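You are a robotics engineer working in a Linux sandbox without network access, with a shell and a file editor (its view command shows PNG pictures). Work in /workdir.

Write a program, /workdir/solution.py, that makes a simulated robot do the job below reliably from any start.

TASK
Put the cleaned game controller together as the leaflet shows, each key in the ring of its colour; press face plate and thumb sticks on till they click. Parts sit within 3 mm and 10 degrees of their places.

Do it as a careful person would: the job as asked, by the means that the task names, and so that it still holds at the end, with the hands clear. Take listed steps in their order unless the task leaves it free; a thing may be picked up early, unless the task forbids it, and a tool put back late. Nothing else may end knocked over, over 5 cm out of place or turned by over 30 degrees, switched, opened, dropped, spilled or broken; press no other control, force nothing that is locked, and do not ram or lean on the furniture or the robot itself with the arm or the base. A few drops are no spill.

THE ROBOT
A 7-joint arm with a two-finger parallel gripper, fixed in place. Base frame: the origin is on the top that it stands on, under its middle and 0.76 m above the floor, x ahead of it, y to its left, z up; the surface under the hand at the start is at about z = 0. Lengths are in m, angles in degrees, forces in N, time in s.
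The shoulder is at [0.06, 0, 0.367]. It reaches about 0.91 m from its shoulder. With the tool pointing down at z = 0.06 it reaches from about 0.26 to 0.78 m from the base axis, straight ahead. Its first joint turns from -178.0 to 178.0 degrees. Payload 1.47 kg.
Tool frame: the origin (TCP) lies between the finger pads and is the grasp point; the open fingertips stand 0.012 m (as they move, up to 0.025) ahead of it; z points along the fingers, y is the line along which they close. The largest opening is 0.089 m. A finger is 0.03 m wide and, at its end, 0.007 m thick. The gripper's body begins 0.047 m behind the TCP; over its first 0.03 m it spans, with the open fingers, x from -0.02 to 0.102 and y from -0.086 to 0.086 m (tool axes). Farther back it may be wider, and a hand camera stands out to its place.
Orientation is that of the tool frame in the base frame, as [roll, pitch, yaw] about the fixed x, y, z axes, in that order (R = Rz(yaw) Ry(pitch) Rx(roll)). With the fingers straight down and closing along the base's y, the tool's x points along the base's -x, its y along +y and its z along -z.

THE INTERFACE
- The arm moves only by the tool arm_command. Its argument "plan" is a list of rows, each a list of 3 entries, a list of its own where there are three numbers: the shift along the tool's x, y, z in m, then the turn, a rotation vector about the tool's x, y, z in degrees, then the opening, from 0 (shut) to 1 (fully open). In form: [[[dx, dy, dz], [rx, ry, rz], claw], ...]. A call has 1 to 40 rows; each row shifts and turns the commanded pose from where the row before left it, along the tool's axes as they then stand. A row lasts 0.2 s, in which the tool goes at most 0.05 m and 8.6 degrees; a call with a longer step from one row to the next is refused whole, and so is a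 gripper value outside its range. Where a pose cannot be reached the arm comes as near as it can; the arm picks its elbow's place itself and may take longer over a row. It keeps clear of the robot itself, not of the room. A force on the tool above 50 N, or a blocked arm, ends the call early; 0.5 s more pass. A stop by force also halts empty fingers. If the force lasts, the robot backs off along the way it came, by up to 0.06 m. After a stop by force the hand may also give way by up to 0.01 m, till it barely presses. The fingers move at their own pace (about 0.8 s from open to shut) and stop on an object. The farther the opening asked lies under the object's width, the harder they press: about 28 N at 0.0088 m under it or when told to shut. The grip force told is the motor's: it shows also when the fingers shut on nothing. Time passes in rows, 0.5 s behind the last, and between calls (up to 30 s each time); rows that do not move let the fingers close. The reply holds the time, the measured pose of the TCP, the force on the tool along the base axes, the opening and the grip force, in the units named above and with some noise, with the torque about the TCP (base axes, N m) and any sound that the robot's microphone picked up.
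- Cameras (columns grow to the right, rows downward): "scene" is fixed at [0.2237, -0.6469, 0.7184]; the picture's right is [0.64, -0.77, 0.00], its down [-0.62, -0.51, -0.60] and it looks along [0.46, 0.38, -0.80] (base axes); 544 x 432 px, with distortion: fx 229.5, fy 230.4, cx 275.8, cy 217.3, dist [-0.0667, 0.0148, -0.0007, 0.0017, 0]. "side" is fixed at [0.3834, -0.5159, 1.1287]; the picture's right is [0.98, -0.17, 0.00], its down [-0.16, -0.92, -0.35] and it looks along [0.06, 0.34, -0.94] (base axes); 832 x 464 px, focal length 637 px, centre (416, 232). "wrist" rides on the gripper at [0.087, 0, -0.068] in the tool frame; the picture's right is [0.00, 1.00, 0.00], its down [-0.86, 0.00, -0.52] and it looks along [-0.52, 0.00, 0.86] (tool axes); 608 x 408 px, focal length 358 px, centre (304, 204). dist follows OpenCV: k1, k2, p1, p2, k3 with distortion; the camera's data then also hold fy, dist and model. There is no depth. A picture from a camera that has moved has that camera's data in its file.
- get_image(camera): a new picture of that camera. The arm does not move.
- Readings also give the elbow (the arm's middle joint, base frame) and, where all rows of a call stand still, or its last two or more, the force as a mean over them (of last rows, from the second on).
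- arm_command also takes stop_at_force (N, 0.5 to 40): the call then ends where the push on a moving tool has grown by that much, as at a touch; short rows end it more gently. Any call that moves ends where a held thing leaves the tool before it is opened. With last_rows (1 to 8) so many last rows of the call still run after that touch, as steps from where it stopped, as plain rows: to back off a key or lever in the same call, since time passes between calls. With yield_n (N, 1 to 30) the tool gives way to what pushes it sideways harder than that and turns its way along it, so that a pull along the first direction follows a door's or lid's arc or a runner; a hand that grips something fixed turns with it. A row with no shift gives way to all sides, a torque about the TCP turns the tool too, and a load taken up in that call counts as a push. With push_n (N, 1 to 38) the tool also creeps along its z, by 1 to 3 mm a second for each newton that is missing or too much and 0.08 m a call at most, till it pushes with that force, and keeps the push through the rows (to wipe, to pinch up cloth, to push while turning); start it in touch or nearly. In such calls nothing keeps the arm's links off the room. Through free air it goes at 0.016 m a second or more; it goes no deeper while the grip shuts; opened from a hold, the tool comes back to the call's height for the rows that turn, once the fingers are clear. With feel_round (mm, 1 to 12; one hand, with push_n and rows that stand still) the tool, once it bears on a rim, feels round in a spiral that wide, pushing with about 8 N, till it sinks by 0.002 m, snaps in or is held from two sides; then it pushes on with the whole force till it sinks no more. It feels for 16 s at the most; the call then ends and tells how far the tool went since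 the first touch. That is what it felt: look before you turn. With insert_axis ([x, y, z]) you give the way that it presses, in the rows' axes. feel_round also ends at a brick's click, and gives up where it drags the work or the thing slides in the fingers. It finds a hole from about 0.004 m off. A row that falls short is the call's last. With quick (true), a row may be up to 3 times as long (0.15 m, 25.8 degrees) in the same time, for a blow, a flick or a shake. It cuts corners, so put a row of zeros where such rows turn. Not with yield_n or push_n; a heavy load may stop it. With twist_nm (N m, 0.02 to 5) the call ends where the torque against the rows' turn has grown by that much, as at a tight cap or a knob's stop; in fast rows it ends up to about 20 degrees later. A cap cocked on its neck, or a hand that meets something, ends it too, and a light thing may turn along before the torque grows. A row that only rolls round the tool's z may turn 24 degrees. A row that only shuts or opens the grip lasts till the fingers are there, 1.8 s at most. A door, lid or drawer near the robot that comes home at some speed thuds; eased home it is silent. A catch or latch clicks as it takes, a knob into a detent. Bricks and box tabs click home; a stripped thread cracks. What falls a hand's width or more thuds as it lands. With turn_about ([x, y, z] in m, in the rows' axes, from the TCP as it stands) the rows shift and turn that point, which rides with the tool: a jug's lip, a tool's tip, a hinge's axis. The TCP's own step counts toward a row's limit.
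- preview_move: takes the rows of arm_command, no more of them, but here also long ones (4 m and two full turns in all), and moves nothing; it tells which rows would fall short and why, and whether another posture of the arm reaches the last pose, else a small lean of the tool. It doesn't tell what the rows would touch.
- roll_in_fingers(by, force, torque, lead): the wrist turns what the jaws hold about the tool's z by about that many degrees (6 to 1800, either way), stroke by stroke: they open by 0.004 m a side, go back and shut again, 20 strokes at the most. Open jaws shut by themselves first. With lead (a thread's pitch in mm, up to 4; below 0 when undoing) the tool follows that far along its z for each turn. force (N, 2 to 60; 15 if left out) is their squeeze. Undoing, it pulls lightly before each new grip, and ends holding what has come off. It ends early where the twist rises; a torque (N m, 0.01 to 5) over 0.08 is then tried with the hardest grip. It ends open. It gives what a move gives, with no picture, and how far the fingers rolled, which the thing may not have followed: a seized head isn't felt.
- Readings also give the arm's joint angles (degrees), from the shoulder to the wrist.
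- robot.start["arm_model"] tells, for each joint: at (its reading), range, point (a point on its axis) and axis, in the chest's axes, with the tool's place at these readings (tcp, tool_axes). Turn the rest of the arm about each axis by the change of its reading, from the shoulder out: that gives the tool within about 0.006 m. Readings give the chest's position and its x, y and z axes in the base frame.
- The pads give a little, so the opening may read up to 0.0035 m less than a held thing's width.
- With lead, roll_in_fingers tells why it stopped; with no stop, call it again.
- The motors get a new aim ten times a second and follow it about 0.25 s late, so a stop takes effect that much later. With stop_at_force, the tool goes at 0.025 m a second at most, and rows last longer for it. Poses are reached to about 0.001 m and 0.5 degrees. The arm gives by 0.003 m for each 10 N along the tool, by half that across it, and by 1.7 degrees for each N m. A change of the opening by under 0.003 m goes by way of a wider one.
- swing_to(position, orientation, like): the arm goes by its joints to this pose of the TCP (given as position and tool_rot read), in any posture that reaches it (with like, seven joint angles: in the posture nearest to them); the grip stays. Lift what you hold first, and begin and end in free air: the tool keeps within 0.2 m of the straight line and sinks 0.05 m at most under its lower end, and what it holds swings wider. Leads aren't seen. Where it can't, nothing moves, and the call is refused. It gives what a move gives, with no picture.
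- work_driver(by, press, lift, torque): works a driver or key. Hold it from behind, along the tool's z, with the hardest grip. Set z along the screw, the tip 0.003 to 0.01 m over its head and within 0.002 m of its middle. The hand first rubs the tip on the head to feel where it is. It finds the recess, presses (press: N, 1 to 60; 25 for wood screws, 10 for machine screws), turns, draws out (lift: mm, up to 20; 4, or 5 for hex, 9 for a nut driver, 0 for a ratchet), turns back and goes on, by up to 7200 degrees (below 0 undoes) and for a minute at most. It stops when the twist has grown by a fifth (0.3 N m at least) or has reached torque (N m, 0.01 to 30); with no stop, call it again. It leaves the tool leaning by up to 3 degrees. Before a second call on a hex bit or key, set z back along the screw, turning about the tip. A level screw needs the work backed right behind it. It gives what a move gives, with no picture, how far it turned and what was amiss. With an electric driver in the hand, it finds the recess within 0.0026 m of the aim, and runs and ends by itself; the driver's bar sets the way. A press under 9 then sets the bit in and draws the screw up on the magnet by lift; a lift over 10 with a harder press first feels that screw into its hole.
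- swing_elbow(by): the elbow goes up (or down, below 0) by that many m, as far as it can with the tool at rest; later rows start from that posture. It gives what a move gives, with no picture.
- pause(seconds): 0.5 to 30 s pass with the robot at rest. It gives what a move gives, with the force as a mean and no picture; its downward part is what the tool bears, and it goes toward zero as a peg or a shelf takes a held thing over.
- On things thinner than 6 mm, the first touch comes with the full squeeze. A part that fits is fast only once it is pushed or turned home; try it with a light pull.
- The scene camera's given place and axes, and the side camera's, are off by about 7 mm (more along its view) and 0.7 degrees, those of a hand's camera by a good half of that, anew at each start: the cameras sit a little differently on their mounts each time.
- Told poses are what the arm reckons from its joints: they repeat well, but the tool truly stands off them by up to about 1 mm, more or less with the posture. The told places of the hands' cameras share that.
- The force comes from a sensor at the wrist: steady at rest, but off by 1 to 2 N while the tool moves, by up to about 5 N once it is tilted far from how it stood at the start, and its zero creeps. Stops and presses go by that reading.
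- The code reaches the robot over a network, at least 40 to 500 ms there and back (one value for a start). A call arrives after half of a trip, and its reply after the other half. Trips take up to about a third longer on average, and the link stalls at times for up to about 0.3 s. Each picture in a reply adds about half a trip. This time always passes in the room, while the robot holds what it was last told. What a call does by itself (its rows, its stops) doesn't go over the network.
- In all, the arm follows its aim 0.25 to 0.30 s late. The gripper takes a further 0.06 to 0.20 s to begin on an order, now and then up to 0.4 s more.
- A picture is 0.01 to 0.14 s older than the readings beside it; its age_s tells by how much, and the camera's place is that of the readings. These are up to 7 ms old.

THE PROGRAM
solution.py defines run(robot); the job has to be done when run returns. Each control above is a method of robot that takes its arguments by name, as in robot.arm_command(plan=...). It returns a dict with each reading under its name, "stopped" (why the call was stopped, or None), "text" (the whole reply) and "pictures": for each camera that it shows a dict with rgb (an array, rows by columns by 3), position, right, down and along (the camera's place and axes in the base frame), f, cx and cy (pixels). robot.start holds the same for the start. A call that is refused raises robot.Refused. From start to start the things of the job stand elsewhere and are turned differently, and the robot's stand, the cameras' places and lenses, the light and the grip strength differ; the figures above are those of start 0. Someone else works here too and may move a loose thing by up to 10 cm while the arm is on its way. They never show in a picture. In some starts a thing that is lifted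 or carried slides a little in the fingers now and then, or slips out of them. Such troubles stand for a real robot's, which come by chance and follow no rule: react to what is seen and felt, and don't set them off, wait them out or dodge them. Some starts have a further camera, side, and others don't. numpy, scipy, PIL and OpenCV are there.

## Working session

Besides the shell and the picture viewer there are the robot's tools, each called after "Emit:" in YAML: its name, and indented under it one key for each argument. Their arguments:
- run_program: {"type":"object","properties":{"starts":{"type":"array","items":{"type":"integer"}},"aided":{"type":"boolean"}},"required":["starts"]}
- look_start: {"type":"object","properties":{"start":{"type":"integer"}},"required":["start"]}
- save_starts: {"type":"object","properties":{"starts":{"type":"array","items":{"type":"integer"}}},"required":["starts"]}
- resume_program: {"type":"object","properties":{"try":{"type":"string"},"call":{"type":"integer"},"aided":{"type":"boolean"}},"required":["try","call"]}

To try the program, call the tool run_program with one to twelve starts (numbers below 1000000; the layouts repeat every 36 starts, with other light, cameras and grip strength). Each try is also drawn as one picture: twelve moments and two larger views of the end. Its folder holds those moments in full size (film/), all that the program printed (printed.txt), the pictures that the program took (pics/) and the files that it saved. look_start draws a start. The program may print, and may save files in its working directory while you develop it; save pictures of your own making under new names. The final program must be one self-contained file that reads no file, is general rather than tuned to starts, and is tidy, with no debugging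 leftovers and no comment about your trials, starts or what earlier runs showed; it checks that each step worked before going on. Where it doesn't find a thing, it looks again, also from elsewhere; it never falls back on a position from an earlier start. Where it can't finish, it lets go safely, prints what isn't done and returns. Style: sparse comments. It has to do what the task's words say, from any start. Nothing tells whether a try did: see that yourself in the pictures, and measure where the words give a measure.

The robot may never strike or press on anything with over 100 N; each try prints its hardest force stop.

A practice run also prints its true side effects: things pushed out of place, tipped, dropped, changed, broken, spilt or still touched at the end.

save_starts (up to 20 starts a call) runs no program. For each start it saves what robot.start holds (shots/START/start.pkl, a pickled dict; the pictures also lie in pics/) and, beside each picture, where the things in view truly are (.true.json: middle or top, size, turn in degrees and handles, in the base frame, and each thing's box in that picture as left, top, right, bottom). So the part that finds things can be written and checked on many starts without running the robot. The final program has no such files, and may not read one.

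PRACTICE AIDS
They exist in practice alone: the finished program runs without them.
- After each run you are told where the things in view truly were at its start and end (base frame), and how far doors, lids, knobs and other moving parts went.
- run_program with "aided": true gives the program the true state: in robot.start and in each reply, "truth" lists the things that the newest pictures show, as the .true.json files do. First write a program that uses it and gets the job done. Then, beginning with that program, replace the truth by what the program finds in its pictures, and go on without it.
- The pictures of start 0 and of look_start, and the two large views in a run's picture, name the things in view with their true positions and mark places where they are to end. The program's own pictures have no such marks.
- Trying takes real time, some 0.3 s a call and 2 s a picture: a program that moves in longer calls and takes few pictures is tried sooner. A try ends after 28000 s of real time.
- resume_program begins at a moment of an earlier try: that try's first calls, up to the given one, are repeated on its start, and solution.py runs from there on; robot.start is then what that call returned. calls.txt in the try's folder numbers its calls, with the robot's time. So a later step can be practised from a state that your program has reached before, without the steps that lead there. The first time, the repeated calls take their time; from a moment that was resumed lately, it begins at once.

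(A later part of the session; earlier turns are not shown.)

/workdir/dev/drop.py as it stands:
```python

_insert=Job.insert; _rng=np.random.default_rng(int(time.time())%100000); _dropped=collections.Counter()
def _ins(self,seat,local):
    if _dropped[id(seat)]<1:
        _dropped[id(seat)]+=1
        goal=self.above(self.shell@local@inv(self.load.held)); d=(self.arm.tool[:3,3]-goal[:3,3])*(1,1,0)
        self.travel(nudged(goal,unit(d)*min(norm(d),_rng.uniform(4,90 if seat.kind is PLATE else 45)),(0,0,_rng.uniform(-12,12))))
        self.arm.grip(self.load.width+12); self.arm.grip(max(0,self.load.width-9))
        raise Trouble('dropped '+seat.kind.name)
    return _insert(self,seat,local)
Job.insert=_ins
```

```bash
cd /workdir; ls; wc -l src/*.py dev/drop.py dev/dbg.py; cat build.sh; ls runs | tail -20
```

```text
build.sh
dev
moves.txt
pics
runs
shots
solution.py
src
start0
  299 src/a_core.py
  198 src/b_vision.py
  159 src/c_things.py
  280 src/d_parts.py
   96 src/e_holds.py
  593 src/f_job.py
   11 dev/drop.py
   40 dev/dbg.py
 1676 total
cd /workdir; cat src/[a-z]_*.py dev/dbg.py $1 > solution.py; cp solution.py /tmp/lib.py; python -m pyflakes solution.py 2>/dev/null | head
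020_start24
020_start28
021_start0
022_start0
023_start0
024_start0
025_start14
026_start14
026_start24
027_start2
029_start10
030_start12
030_start19
030_start22
030_start23
030_start26
030_start29
031_start0
032_start0
032_start22
```

```bash
cd /workdir; cat src/a_core.py
```

```text
"""Assembles the game controller: battery, motors, cross key, push keys, face plate, thumb sticks.

Lengths are in mm and angles in degrees; poses are 4x4 matrices.
"""
import collections
import contextlib
import functools
import itertools

import cv2
import numpy as np
from scipy.ndimage import gaussian_filter1d
from scipy.optimize import least_squares
from scipy.sparse.csgraph import dijkstra
from scipy.spatial import cKDTree
from scipy.spatial.transform import Rotation


class Trouble(Exception):
    """A step did not work and may be tried again."""


class NoWay(Trouble):
    """The hand cannot get to a pose."""


class GivenUp(Exception):
    """A step has failed too often."""


# ---------------------------------------------------------------- geometry

UP = np.array([0.0, 0.0, 1.0])


def pose(shift=(0, 0, 0), turn=(0, 0, 0)):
    T = np.eye(4)
    T[:3, :3] = Rotation.from_rotvec(np.asarray(turn, float), degrees=True).as_matrix()
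    T[:3, 3] = shift
    return T


def inv(T):
    out = np.eye(4)
    out[:3, :3] = T[:3, :3].T
    out[:3, 3] = -T[:3, :3].T @ T[:3, 3]
    return out


def apply(T, points):
    return np.asarray(points, float) @ T[:3, :3].T + T[:3, 3]


def turn_of(T):
    return Rotation.from_matrix(T[:3, :3]).as_rotvec(degrees=True)


def nudged(T, shift=(0, 0, 0), turn=(0, 0, 0)):
    """T turned about its own origin and shifted, both along the base axes."""
    out = pose(T[:3, 3] + shift, turn)
    out[:3, :3] = out[:3, :3] @ T[:3, :3]
    return out


def offset(A, B):
    """The shift and turn that nudge A onto B."""
    return np.r_[B[:3, 3] - A[:3, 3], turn_of(B @ inv(A))]


def norm(v):
    return np.linalg.norm(v, axis=-1)


def unit(v):
    return v / np.maximum(norm(v), 1e-9)[..., None]


def bearing(v):
    return np.degrees(np.arctan2(v[1], v[0]))


def toward(angle):
    return np.array([np.cos(np.radians(angle)), np.sin(np.radians(angle)), 0.0])


def wrap(angle, period=360):
    return (angle + period / 2) % period - period / 2


def lean_of(T):
    return np.degrees(np.arccos(np.clip(T[2, 2], -1, 1)))


def circle(radius, centre=(0, 0), n=24):
    a = np.arange(n) * 2 * np.pi / n
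    return radius * np.c_[np.cos(a), np.sin(a)] + centre


def rectangle(a, b, centre=(0, 0)):
    return np.array([(a, -b), (a, b), (-a, b), (-a, -b)], float) + centre


def plus(a, b, centre=(0, 0)):
    arm = np.array([(a, -b), (a, b), (b, b)], float)
    quarter = np.array([[0, 1], [-1, 0]])
    return np.vstack([arm @ np.linalg.matrix_power(quarter, k) for k in range(4)]) + centre


def level(outline, z):
    return np.c_[outline, np.full(len(outline), float(z))]


def prism(outline, z0, z1):
    return np.vstack([level(outline, z0), level(outline, z1)])


def corners(boxes):
    """The corners of a box, or of several, each given by its limits along x, y and z."""
    return np.asarray(boxes, float)[..., list(itertools.product((0, 1), (2, 3), (4, 5)))].reshape(-1, 3)


def along(loop, spacing, seen=None):
    """Points spread evenly along a closed polyline, or along its image `seen`, and its direction at each."""
    seen = loop if seen is None else seen
    side, lengths = np.roll(loop, -1, 0) - loop, norm(np.roll(seen, -1, 0) - seen)
    ends = np.cumsum(lengths)
    n = max(4, int(round(ends[-1] / spacing)))
    s = (np.arange(n) + 0.5) * ends[-1] / n
    k = np.searchsorted(ends, s)
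    return loop[k] + side[k] * (1 - (ends[k] - s) / lengths[k])[:, None], unit(side[k])


def skin(outline, z0, z1, spacing):
    """Points over the sides and the top of an upright prism."""
    rim, contour = np.vstack([outline, along(outline, spacing)[0]]), np.float32(outline)
    grid = itertools.product(*(np.arange(a, b, spacing) for a, b in zip(outline.min(0), outline.max(0))))
    top = np.array([p for p in grid if cv2.pointPolygonTest(contour, p, False) > 0]).reshape(-1, 2)
    return np.vstack([level(top, z1)] + [level(rim, z) for z in np.linspace(z0, z1, int((z1 - z0) / spacing) + 2)])


# ---------------------------------------------------------------- the arm

SHOULDER = np.array([60.0, 0.0, 367.0])
FULL_OPEN = 88.8
CAMERA_MOUNT = pose((87, 0, -68)) @ pose(turn=(0, 0, 90)) @ pose(turn=(-31.1, 0, 0))
OVERHEAD = 31.1  # the tool's tilt at which its camera looks straight down
LINK_RADIUS = 50.0
LEVERS = np.array([8, 8, 7, 7, 4, 4, 2.0])  # about how far the hand goes for a degree of each joint


def tool_pose(position, heading, tilt=0.0):
    """Fingers down, camera facing `heading`; a positive tilt leans the hand that way too."""
    return pose(position, (0, 0, heading)) @ pose(turn=(0, 180 + tilt, 0))


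def heading_of(T):
    return bearing(T[:3, 1]) - 90


def azimuth(T):
    return bearing(T[:3, 3] - SHOULDER)


def line(A, B, step=35.0):
    d = offset(A, B)
    n = int(max(norm(d[:3]) / step, norm(d[3:]) / 7.5)) + 1
    return [nudged(A, d[:3] * k / n, d[3:] * k / n) for k in range(1, n + 1)]


def tip_reach(opening):
    """How far the fingertips stand ahead of the TCP."""
    return np.interp(opening, [0, 15, 27, 40, 53, 62, 71, 80, 88.8],
                     [24.8, 25.3, 25.1, 24.1, 22.3, 20.6, 18.5, 15.7, 12.2])


def finger_boxes(opening):
    w, tip = opening / 2, tip_reach(opening)
    right = [(-15.3, 15.3, w, w + 7, tip - 50, tip), (-8.5, 8.5, w, w + 14.5, tip - 50, tip - 8.5),
             (-14, 14, w, w + 24, tip - 66, tip - 46)]
    return right + [(a, b, -d, -c, e, f) for a, b, c, d, e, f in right]


def hand_boxes(opening):
    links = 62 + 0.28 * opening
    return np.array(finger_boxes(opening) + [
        (-14, 14, -links, links, -100, -42), (-24, 24, -52, 52, -85, -47), (-38, 38, -55, 55, -150, -85),
        (-60, -30, -24, 24, -128, -83), (30, 90, -8, 8, -130, -85), (73, 113, -16, 16, -102, -58),
        (-46, 46, -62, 62, -180, -150), (-48, 48, -48, 48, -295, -180)])


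class Chain:
    """The arm's kinematics; each method takes or gives one posture a row."""

    def __init__(self, start):
        model, chest = start["arm_model"], np.array(start["chest position"]) * 1000
        self.at, self.limits = np.array(model["at"]), np.array(model["range"])
        self.points, self.axes = np.array(model["point"]) * 1000 + chest, unit(np.array(model["axis"]))
        self.tool = pose(np.array(model["tcp"]) * 1000 + chest)
        self.tool[:3, :3] = Rotation.from_matrix(np.array(model["tool_axes"]).T).as_matrix()

    def place(self, joints):
        """The tool's poses, and a point on each joint's axis with its direction."""
        n = len(joints)
        turns = (self.axes * (joints - self.at)[..., None]).reshape(-1, 3)
        turns = Rotation.from_rotvec(turns, degrees=True).as_matrix().reshape(n, 7, 3, 3)
        T, points, axes = np.tile(np.eye(4), (n, 1, 1)), np.empty((n, 7, 3)), np.empty((n, 7, 3))
        for k, (point, axis) in enumerate(zip(self.points, self.axes)):
            points[:, k], axes[:, k] = T[:, :3, :3] @ point + T[:, :3, 3], T[:, :3, :3] @ axis
            T[:, :3, :3] = T[:, :3, :3] @ turns[:, k]
            T[:, :3, 3] = points[:, k] - T[:, :3, :3] @ point
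        return T @ self.tool, points, axes

    def links(self, joints):
        """Centres of balls that cover the elbow, the forearm and the wrist."""
        _, points, axes = self.place(joints)
        elbow, wrist, hinge, forearm = points[:, 3], points[:, 5], axes[:, 3], axes[:, 4]
        return np.stack([elbow + 15 * hinge, elbow - 75 * hinge, wrist - 230 * forearm - 60 * hinge,
                         wrist - 230 * forearm, wrist - 120 * forearm, wrist + 20 * axes[:, 5],
                         wrist - 45 * axes[:, 5], points[:, 6] - 97 * axes[:, 6]], 1)

    def postures(self, goal):
        """Postures that put the tool at the goal, for a range of settings of the last joint."""
        twist = np.r_[-24:25:4, 30:131:10, -130:-29:10]
        out = bearing(apply(goal, (0, 0, -247)) - SHOULDER)
        joints = np.array([out, 25, 0, 140, 0, 25, 180 + out - heading_of(goal)]) \
            + np.outer(twist, (-0.5, 0, 0.4, 0, -0.7, 0, 1))
        for _ in range(16):
            T, points, axes = self.place(joints)
            turn = Rotation.from_matrix(goal[:3, :3] @ T[:, :3, :3].transpose(0, 2, 1)).as_rotvec(degrees=True)
            error = np.c_[goal[:3, 3] - T[:, :3, 3], 4 * turn]
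            J = np.dstack([np.radians(np.cross(axes, T[:, None, :3, 3] - points)), 4 * axes])[:, :6]
            step = np.linalg.solve(J @ J.transpose(0, 2, 1) + 0.002 * np.eye(6), J @ error[..., None])[..., 0]
            joints[:, :6] += step / np.maximum(1, np.abs(step).max(1, keepdims=True) / 25)
        joints = wrap(joints[norm(error) < 0.2])
        flipped = np.abs(joints[:, 2]) > 90
        joints[flipped] = wrap(joints[flipped] * (1, -1, 1, 1, 1, 1, 1) + (180, 0, 180, 0, 0, 0, 0))
        inside = (joints > self.limits[:, 0] + 5) & (joints < self.limits[:, 1] - 5)
        folded = (np.abs(joints[:, 2]) > 55) & (joints[:, 3] > 160)
        return joints[inside.all(1) & ~folded & (joints[:, 3] > 45) & (joints[:, 5] < 115)]


class Arm:
    def __init__(self, robot):
        self.robot, self.chain, self.clicks = robot, Chain(robot.start), 0
        self.read(robot.start)
        self.asked = self.opening

    def read(self, reply):
        self.reply = reply
        self.tool = pose(np.array(reply["position"]) * 1000)
        self.tool[:3, :3] = Rotation.from_euler("xyz", reply["tool_rot"], degrees=True).as_matrix()
        self.opening = reply["width"] * 1000
        self.joints = np.array(reply["joint angles"])
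        self.clicks += any(sound in str(reply.get("heard")) for sound in ("snap", "click"))
        return reply

    def swing(self, joints):
        """Goes by the joints, in legs short enough to stay on the straight way between the postures."""
        first, legs = self.joints, int(np.abs(joints - self.joints)[:6].max() / 45) + 1
        for like in np.linspace(first, joints, legs + 1)[1:]:
            T = self.chain.place(like[None])[0][0]
            angles = Rotation.from_matrix(T[:3, :3]).as_euler("xyz", degrees=True)
            reply = self.read(self.robot.swing_to(position=(T[:3, 3] / 1000).tolist(), orientation=angles.tolist(),
                                                  like=like.tolist()))
            if reply["stopped"]:
                raise Trouble(reply["stopped"])

    def rows(self, poses):
        claw = float(np.clip(self.asked / FULL_OPEN, 0, 1))
        steps = [inv(A) @ B for A, B in zip([self.tool] + poses, poses)]
        return [[(S[:3, 3] / 1000).tolist(), turn_of(S).tolist(), claw] for S in steps]

    def follow(self, poses, **guards):
        """Moves through the poses; tells whether a guard ended the move at a touch."""
        rows = self.rows(poses)
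        for k in range(0, len(rows), 40):
            reply = self.read(self.robot.arm_command(plan=rows[k:k + 40], **guards))
            stopped = reply["stopped"]
            if stopped and guards and "as was asked" in stopped:
                return True
            if stopped:
                raise Trouble(stopped)
            if "out of reach" in reply["text"] and norm(offset(self.tool, poses[:k + 40][-1])[:3]) > 4:
                raise Trouble("a pose is out of reach")
        return False

    def push(self, force, poses):
        """Moves through the poses while it pushes down with the force."""
        down = (-self.tool[2, :3]).tolist()
        stopped = self.read(self.robot.arm_command(plan=self.rows(poses), push_n=force, insert_axis=down))["stopped"]
        if stopped and "left the tool" in stopped:
            raise Trouble(stopped)

    def straight(self, goal, step=35.0, **guards):
        return self.follow(line(self.tool, goal, step), **guards)

    def grip(self, opening):
        self.asked = opening
        self.follow([self.tool] * 3)
```

```bash
cd /workdir; cat src/b_vision.py src/c_things.py
```

```text
# ---------------------------------------------------------------- pictures and edge fitting

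def sample(image, pixels, border=0):
    pixels = np.asarray(pixels, np.float32)
    return cv2.remap(image, pixels[..., 0], pixels[..., 1], cv2.INTER_LINEAR, borderValue=border)


def edge_field(rgb):
    """The directions of a picture's edges as doubled angles; weak edges and soft shadows count less."""
    fine, soft = (np.gradient(cv2.GaussianBlur(np.log(rgb + 30), (0, 0), blur), axis=(0, 1)) for blur in (0.9, 2.5))
    sharp = (np.hypot(*map(norm, fine)) - np.hypot(*map(norm, soft))).clip(0)[..., None] ** 2
    dy, dx = fine
    field = unit(np.dstack([(dx * dx - dy * dy).sum(2), (2 * dx * dy).sum(2)])) * sharp / (sharp + 0.016 ** 2)
    return cv2.GaussianBlur(np.float32(field), (0, 0), 0.6)


class Picture:
    """A wrist picture with the tool pose at which it was taken."""

    def __init__(self, data, tool, opening, mount):
        self.rgb = np.asarray(data["rgb"], np.float32)
        self.f, self.centre = data["f"], np.array([data["cx"], data["cy"]])
        self.tool, self.opening = tool, opening
        self.field = edge_field(self.rgb)
        self.camera = self.tool @ mount
        self.to_camera = inv(self.camera)
        self.eye = self.camera[:3, 3]
        self.fingers = self.mask([apply(self.tool, corners(b)) for b in finger_boxes(self.opening)], 2)
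        self.contrast = np.float32(~self.fingers)

    def project(self, points):
        p = apply(self.to_camera, points)
        return self.centre + self.f * p[..., :2] / np.maximum(p[..., 2:], 5.0)

    def normals(self, points, tangents):
        return unit((self.project(points + 0.1 * tangents) - self.project(points))[:, ::-1] * (-1, 1))

    def on_level(self, pixel, z):
        ray = (pixel - self.centre) / self.f @ self.camera[:3, :2].T + self.camera[:3, 2]
        return self.eye + ray * (z - self.eye[2]) / np.minimum(ray[..., 2:], -0.01)

    def ground(self, z):
        """The point at height z behind each pixel."""
        return self.on_level(np.dstack(np.indices(self.rgb.shape[:2])[::-1]), z)

    def mask(self, pieces, grow=0):
        """The pixels covered by convex pieces."""
        out = np.zeros(self.rgb.shape[:2], np.uint8)
        for piece in pieces:
            ahead = piece[apply(self.to_camera, piece)[:, 2] > 20]
            if len(ahead) > 2:
                cv2.fillConvexPoly(out, cv2.convexHull(np.round(self.project(ahead) * 8).astype(np.int32)), 1, shift=3)
        return cv2.dilate(out, np.ones((2 * grow + 1,) * 2, np.uint8)) > 0

    def shows(self, pixels, hidden=None):
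        hidden = self.fingers if hidden is None else hidden | self.fingers
        h, w = hidden.shape
        u, v = np.round(pixels).astype(int).T
        inside = (u > 3) & (u < w - 4) & (v > 3) & (v < h - 4)
        return inside & ~hidden[v.clip(0, h - 1), u.clip(0, w - 1)]

    def colours(self, points):
        """The colours at those of the points that show."""
        pixels = self.project(points)
        return sample(self.rgb, pixels[None])[0, self.shows(pixels)]

    def profiles(self, pixels, normals, steps):
        at = (pixels[:, None] + steps[:, None] * normals[:, None]).astype(np.float32)
        return cv2.remap(self.rgb, at[..., 0], at[..., 1], cv2.INTER_CUBIC, borderMode=cv2.BORDER_REPLICATE)


def find_edges(shape, picture, pixels, normals, reach):
    """Distance along each normal to the best edge within reach, and that edge's strength."""
    steps = np.arange(-reach - 2, reach + 2.01, 0.25)
    slope = shape.slope(picture.profiles(pixels, normals, steps))
    peak = (slope >= np.roll(slope, 1, 1)) & (slope >= np.roll(slope, -1, 1)) & (np.abs(steps) <= reach)
    score = np.where(peak, slope * np.exp(-0.5 * (steps / reach) ** 2), 0)
    row, i = np.arange(len(pixels)), score.argmax(1).clip(1, len(steps) - 2)
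    a, b, c = slope[row, i - 1], slope[row, i], slope[row, i + 1]
    return steps[i] + 0.125 * ((a - c) / np.minimum(a - 2 * b + c, -1e-6)).clip(-1, 1), score[row, i]


def fit(shape, start, pictures, spread, reaches=(4, 3, 2, 1.5, 1.5), hide=(), axes=np.eye(3)):
    """Moves a shape from its start pose onto the edges in the pictures.

    `spread` says how far it may shift and turn along `axes`, `hide` lists pieces that may cover it.
    Gives the pose and the share of the shape's edges that were found there.
    """
    T, share = start, 0.0
    basis = np.kron(np.eye(2), axes)
    prior = basis @ np.diag(1 / np.square(np.asarray(spread, float))) @ basis.T
    hidden = [p.mask(hide, 2) for p in pictures]
    for reach in reaches:
        slopes, gaps, found = [], [], []
        for picture, covered in zip(pictures, hidden):
            points, normals = shape.edges(T, picture)
            seen = picture.shows(picture.project(points), covered)
            if seen.sum() < 4:
                continue
            points, normals = points[seen], normals[seen]
            pixels = picture.project(points)
            gap, strength = find_edges(shape, picture, pixels, normals, reach)
            rate = np.stack([((picture.project(points + 0.1 * e) - pixels) * normals).sum(1) * 10
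                             for e in np.eye(3)], 1)
            slopes.append(np.c_[rate, np.radians(np.cross(points - T[:3, 3], rate))])
            gaps.append(gap)
            found.append(strength > 1)
        if sum(map(len, gaps)) < 12:
            return T, 0.0
        J, gap, found = np.vstack(slopes), np.concatenate(gaps), np.concatenate(found)
        drift, step = offset(start, T), np.zeros(6)
        for scale in np.geomspace(reach, 0.15 * reach, 6):
            weight = found / (1 + ((gap - J @ step) / scale) ** 2) / (0.5 * reach) ** 2
            step = np.linalg.solve(J.T @ (J * weight[:, None]) + prior, J.T @ (gap * weight) - prior @ drift)
        T = nudged(T, step[:3], step[3:])
        share = np.mean(found & (np.abs(gap - J @ step) < 0.6))
    return T, share


class Face:
    """The bright top of the shell or the plate, given as loops with the bright side on their left."""

    def __init__(self, loops, spacing=2.0):
        self.points, self.tangents = (np.vstack(x) for x in zip(*(along(loop, spacing) for loop in loops)))

    def edges(self, T, picture):
        points = apply(T, self.points)
        return points, picture.normals(points, self.tangents @ T[:3, :3].T)

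    @staticmethod
    def slope(colours):
        return -gaussian_filter1d(colours.max(2), 2, axis=1, order=1) / 0.7


def find_drawing(picture, drawing, z):
    """The likeliest poses of a flat coloured drawing (2 mm a pixel) that lies at height z."""
    def tone(rgb):
        logs = np.log(rgb + 8)
        grey = logs.mean(2)
        return np.dstack([logs - grey[..., None], 0.3 * (grey - cv2.GaussianBlur(grey, (0, 0), 8))])

    middle = picture.on_level(picture.centre, z)
    grid = (np.arange(340) - 170) * 2.0
    pixels = picture.project(middle + np.dstack(np.meshgrid(grid, grid) + (np.zeros((340, 340)),)))
    top_view = tone(sample(cv2.GaussianBlur(picture.rgb, (0, 0), 0.8), pixels, (90, 90, 90)))
    drawing, half = tone(drawing), (len(drawing) - 1) / 2
    peaks = []
    for yaw in range(0, 360, 4):
        turned = cv2.warpAffine(drawing, cv2.getRotationMatrix2D((half, half), -yaw, 1), drawing.shape[:2],
                                borderMode=cv2.BORDER_REPLICATE)
        _, match, _, at = cv2.minMaxLoc(cv2.matchTemplate(top_view, turned, cv2.TM_CCOEFF_NORMED))
        peaks.append((match, yaw, *at))
    return [pose(middle + (2 * (u + half - 170), 2 * (v + half - 170), 0), (0, 0, yaw))
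            for _, yaw, u, v in sorted(peaks, reverse=True)[:12]]


def best_fit(shape, starts, *how):
    """The best of the fits from several starts; a good one ends the search."""
    best = starts[0], 0.0
    for start in starts:
        best = max(best, fit(shape, start, *how), key=lambda found: found[1])
        if best[1] > 0.8:
            break
    return best


def find_mat(pictures):
    """The rough pose of the blue mat from pictures with told camera places, and how much of it shows."""
    grid = np.dstack(np.meshgrid(np.arange(-200, 1000, 5.0), np.arange(-750, 750, 5.0), 6.0))
    blue = np.zeros(grid.shape[:2], np.float32)
    for data in pictures:
        p = (grid - np.array(data["position"]) * 1000) @ np.array([data["right"], data["down"], data["along"]]).T
        ray = (p[..., :2] / np.maximum(p[..., 2:], 1)).clip(-2, 2)
        k1, k2 = data.get("dist", (0, 0))[:2]
        square = norm(ray)[..., None] ** 2
        pixels = (data["cx"], data["cy"]) + data["f"] * ray * (1 + k1 * square + k2 * square ** 2)
        logs = np.log(sample(cv2.GaussianBlur(np.float32(data["rgb"]), (0, 0), 1), pixels) + 8)
        blue = np.maximum(blue, ((logs[..., 2] - logs[..., 0] - 0.3) / 0.25).clip(0, 1))
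    best = []
    for yaw in range(0, 180, 2):
        stencil = np.zeros((141, 141), np.float32)
        for grow, value in ((35, -2), (0, 1)):
            outline = apply(pose(turn=(0, 0, yaw)), level(rectangle(270 + grow, 110 + grow), 0))[:, :2]
            cv2.fillPoly(stencil, [np.round(outline / 5 + 70).astype(np.int32)], value)
        _, match, _, at = cv2.minMaxLoc(cv2.filter2D(blue, -1, stencil, borderType=cv2.BORDER_CONSTANT))
        best.append((match / np.sum(stencil > 0), yaw, *at))
    match, yaw, u, v = max(best)
    facing_robot = grid[v, u] @ toward(yaw + 90) > 0
    return pose(grid[v, u], (0, 0, yaw if facing_robot else yaw - 180)), match


def draw(patches):
    image = np.full((360, 360, 3), (55, 85, 120), np.uint8)
    for outline, colour in patches:
        cv2.fillPoly(image, [np.round(outline * 2 + 179.5).astype(np.int32)], colour)
    return cv2.resize(image, (90, 90), interpolation=cv2.INTER_AREA).astype(np.float32)


# ---------------------------------------------------------------- the controller
# The shell's frame: origin under its middle, x toward the push keys, y away from the grips.

HALF_OUTLINE = np.array([
    (0, -15.6), (19.7, -15.6), (28.1, -16.8), (33.6, -20.3), (39.2, -27.3), (43.1, -32.8), (48.6, -41.3),
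    (53.0, -45.8), (58.4, -47.8), (64.7, -48.3), (70.0, -46.7), (73.8, -43.2), (76.9, -37.5), (78.8, -30.0),
    (79.4, -20.3), (79.3, -14.1), (78.8, -3.7), (77.6, 8.5), (76.5, 16.9), (74.8, 26.0), (71.9, 34.0),
    (67.6, 40.5), (62.4, 45.2), (55.9, 48.0), (48.1, 47.9), (39.8, 46.0), (30.0, 44.0), (20.1, 43.1),
    (9.7, 42.3), (0, 42.1)])
OUTLINE = np.vstack([HALF_OUTLINE, HALF_OUTLINE[-2:0:-1] * (-1, 1)])
RIM_POINTS, RIM_TANGENTS = along(OUTLINE, 3.0)
INNER_RIM = RIM_POINTS + 2.75 * RIM_TANGENTS[:, ::-1] * (-1, 1)
RINGS = [(36.5, 19.15), (63.5, 19.15), (50.0, 32.65), (50.0, 5.65)]
POSTS = [(-19.0, -0.85), (19.0, -0.85)]
WELLS = [(-62.0, -28.9), (62.0, -28.9)]
BAY, CROSS = (0.0, 25.0), (-50.0, 19.15)
MAT_TOP, BOARD, RIM, PLATE_THICK = 6.0, 12.0, 18.0, 9.0

SHELL = Face([level(OUTLINE, RIM), level(INNER_RIM[::-1], RIM),
              level(plus(15.8, 7.0, CROSS), 17.6), level(plus(13.95, 5.1, CROSS)[::-1], 17.6)]
             + [level(circle(7.7, c), 17.7) for c in RINGS] + [level(circle(5.65, c)[::-1], 17.7) for c in RINGS]
             + [level(rectangle(7.1, 7.1, c), 17.4) for c in POSTS])
SHELL_SOLID = np.vstack([skin(OUTLINE, 0, BOARD, 3)] + [skin(circle(2, c, 8), 17, 31, 2) for c in POSTS]
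                        + [SHELL.points, SHELL.points - 3 * UP])
PLATE_HOLES = [circle(6.5, c) for c in RINGS + POSTS] + [plus(14.55, 5.73, CROSS)]
PLATE_FACE = Face([level(loop, PLATE_THICK / 2) for loop in [OUTLINE] + [hole[::-1] for hole in PLATE_HOLES]])
SHELL_DRAWING = draw([(OUTLINE, (165, 165, 165)), (INNER_RIM, (45, 95, 55))]
                     + [(rectangle(7, 7, c), (165, 165, 165)) for c in POSTS]
                     + [(rectangle(18, 10, BAY), (100, 100, 100))] + [(circle(8.5, c), (90, 90, 90)) for c in WELLS])
PLATE_DRAWING = draw([(OUTLINE, (165, 165, 165))] + [(hole, (30, 45, 65)) for hole in PLATE_HOLES])


# ---------------------------------------------------------------- the bench
# Its frame is the shell's as that lies in its jig, with the origin on the mat.

MAT = rectangle(270, 110, (0, 6))
SHELF_FRONT, SHELF_UNDERSIDE, WALL_RAIL = -18.0, 694.0, 285.0
BENCH_FRONT = -350.0
RACK, RACK_TOP = rectangle(71, 11.5, (182, -58.7)), 5.0
RACK_HOLES = np.array([(x, -58.7) for x in (125, 163, 201, 239)])
PEGS = [skin(circle(1.5, c, 4), 0, 10, 3) for c in ((135, 66), (185, 66))]
JIG = [skin(rectangle(*size), 0, 10, 3) for size in
       ((5, 22.5, (-85, -10.5)), (5, 22.5, (85, -10.5)), (15, 5.5, (0, 49)), (20, 5, (0, -21)))]
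FURNISHINGS = [points - MAT_TOP * UP for points in (
    np.vstack([[(x, -35 + 0.57 * z, z) for x in np.arange(285, 700, 12) for z in np.linspace(0, 265, 28)],  # leaflet
               [(285, y, z) for z in np.linspace(0, 265, 28) for y in np.arange(-35 + 0.57 * z, 160, 10)]]),
    skin(circle(62, (-25, 237)), 0, 147, 12), skin(circle(14, (-80, 228), 8), 120, 147, 12),  # jug, spout
    skin(np.array([(30, 239), (83, 249), (80, 264), (27, 254.0)]), 20, 140, 10),  # handle
    skin(circle(38, (-165, 181)), 0, 12, 12), skin(circle(18, (-165, 181)), 0, 90, 12),  # funnel
    skin(circle(45, (-235, 281)), 0, 185, 15), skin(circle(135, (-400, 221)), 0, 100, 20))]  # soap, bowl
SCALE = skin(rectangle(85, 110, (245, 245)), -MAT_TOP, 13, 6)
ROBOT_BASE = [skin(rectangle(142, 172, (0, 30)), 68, 100, 12), skin(circle(70, (60, 0)), 100, 420, 20),
              skin(circle(135), 0, 68, 20), skin(circle(32, (-85, 174)), 100, 900, 25)]


def ground_at(bench, points):
    """The height of the bench top, the mat or the rack under each point."""
    p = apply(inv(bench), points)[..., :2]
    on_mat, on_rack = (((p > box[3]) & (p < box[1])).all(-1) for box in (MAT, RACK))
    in_hole = norm(p[..., None, :] - RACK_HOLES).min(-1) < 6.5
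    return bench[2, 3] + MAT_TOP * (on_mat - 1) + RACK_TOP * (on_rack & ~in_hole)


class Room:
    """Obstacles as points, each with the margin that the hand keeps, a height to stay above, and grasps to shun."""

    def __init__(self, bench, things, floor, shunned):
        self.bench, self.floor, self.shunned = bench, floor, shunned
        groups = [(apply(bench, np.vstack(FURNISHINGS)), 7), (np.vstack(ROBOT_BASE), 13), (apply(bench, SCALE), 2.5),
                  (apply(bench, np.vstack(PEGS + JIG + [skin(RACK, 0, RACK_TOP, 3), level(along(MAT, 3)[0], 0)])), 1), *things]
        self.points = np.vstack([g for g, _ in groups]).T.copy()
        self.margins = np.concatenate([np.full(len(g), m) for g, m in groups])
        self.large = cKDTree(np.vstack([g for g, _ in groups[:3]]))

    def clearances(self, tool, boxes, shifts):
        """The room round boxes that ride with the tool, for each of several shifts along the tool's axes."""
        ends, moves = apply(tool, corners(boxes)), shifts @ tool[:3, :3].T
        low = ends[ends[:, 2] <= max(ends[:, 2].min(), self.floor + 35 - moves[:, 2].min())] + moves[:, None]
        least = (low[..., 2] - ground_at(self.bench, low).clip(self.floor)).min(1)
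        least = least.clip(None, min(20.0, WALL_RAIL + 40 - apply(inv(self.bench), ends)[:, 1].max()))
        near = ((self.points > (ends.min(0) + moves.min(0) - 30)[:, None])
                & (self.points < (ends.max(0) + moves.max(0) + 30)[:, None])).all(0)
        points, margins = tool[:3, :3].T @ (self.points[:, near] - tool[:3, 3:]), self.margins[near]
        first, last, shifts = shifts.min(0)[:, None], shifts.max(0)[:, None], np.float32(shifts.T[..., None])
        for box in boxes[..., None]:
            before, beyond = box[0::2] - points, points - box[1::2]
            close = np.maximum(before + first, beyond - last).max(0) - margins < (12 if len(least) == 1 else 4)
            if close.any():
                before, beyond = (np.float32(gaps[:, None, close] - margins[close]) for gaps in (before, beyond))
                least = np.minimum(least, np.maximum(before + shifts, beyond - shifts).max(0).min(1))
        return least

    def clearance(self, tool, opening, load=()):
        """The room round the hand, and round the boxes that bound its load."""
        return self.clearances(tool, np.vstack([hand_boxes(opening), *load]), np.zeros((1, 3)))[0]

    def headroom(self, links):
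        """The room round the arm's links, for each posture."""
        p = apply(inv(self.bench), links)
        beyond = (SHELF_FRONT, SHELF_UNDERSIDE) - p[..., 1:]
        shelf = norm(beyond.clip(0)) + beyond.max(-1).clip(None, 0)
        return np.min([shelf, WALL_RAIL - p[..., 1], self.large.query(links)[0]], axis=(0, 2)) - LINK_RADIUS


def strain(joints):
    """How twisted or near its limits a posture is."""
    size = np.abs(joints)
    return (size - (0, 60, 0, 167, 70, 0, 155)).clip(0) @ (0, 1, 0.3, 2, 1, 0, 0.5) + 0.1 * size[..., 4]


def postures_for(arm, goal, room):
    """Postures at the goal that keep the links clear, the easiest first."""
    joints = arm.chain.postures(goal)
    if not len(joints):
        return joints
    headroom = room.headroom(arm.chain.links(joints))
    order = np.argsort(strain(joints) + 2 * (45 - headroom).clip(0))
    return joints[order[headroom[order] > 20]]


def route(arm, goal, room, load, wide):
    """Postures to pass through on a clear way to the goal posture, or None; a wide way turns the hand high up."""
    nodes = [arm.joints, goal]
    opening = max(arm.opening, arm.asked)
    ends = arm.chain.place(np.array(nodes))[0]
    hand_needs = min(7.0, *(room.clearance(T, opening, load) - 0.5 for T in ends))
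    links_need = min(20.0, room.headroom(arm.chain.links(np.array(nodes))).min() - 2)

    @functools.cache
    def clear(a, b):
        way = np.linspace(nodes[a], nodes[b], int(np.abs((nodes[b] - nodes[a]) * LEVERS).max() / 14) + 3)
        return (room.headroom(arm.chain.links(way)).min() >= links_need
                and all(room.clearance(T, opening, load) >= hand_needs for T in arm.chain.place(way)[0]))

    if not wide and clear(0, 1):
        return [goal]
    front = bearing(apply(room.bench, (60, -150, 0)) - SHOULDER)
    for T, end in zip(ends, nodes[:2]):
        for angle, z in itertools.product((front, azimuth(T)), (210,) if wide else (max(T[2, 3], 90), 210)):
            stop = tool_pose(SHOULDER * (1, 1, 0) + 350 * toward(angle) + z * UP, angle + 180)
            nodes += [np.r_[joints[:6], end[6].clip(-170, 170)] for joints in postures_for(arm, stop, room)[:1]]
        for rise in () if wide else (20, 50, 110):
            raised = postures_for(arm, nudged(T, rise * UP), room)
            nodes += [*raised[:1], *sorted(raised, key=lambda joints: norm((joints - end) * LEVERS))[:1]]
        nodes += [np.r_[max(end[0] - away, -170), end[1:]] for away in (() if wide else (30, 60))]
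    lengths = 60 + norm((np.array(nodes)[:, None] - nodes) * LEVERS)
    blocked = (0, 1)
    while blocked:
        lengths[blocked] = lengths[blocked[::-1]] = np.inf
        distance, onward = dijkstra(lengths, indices=1, return_predecessors=True)
        if np.isinf(distance[0]):
            return None
        path = [0]
        while path[-1] != 1:
            path.append(onward[path[-1]])
        blocked = next((leg for leg in zip(path, path[1:]) if not clear(*sorted(leg))), None)
    return [nodes[k] for k in path[1:]]
```

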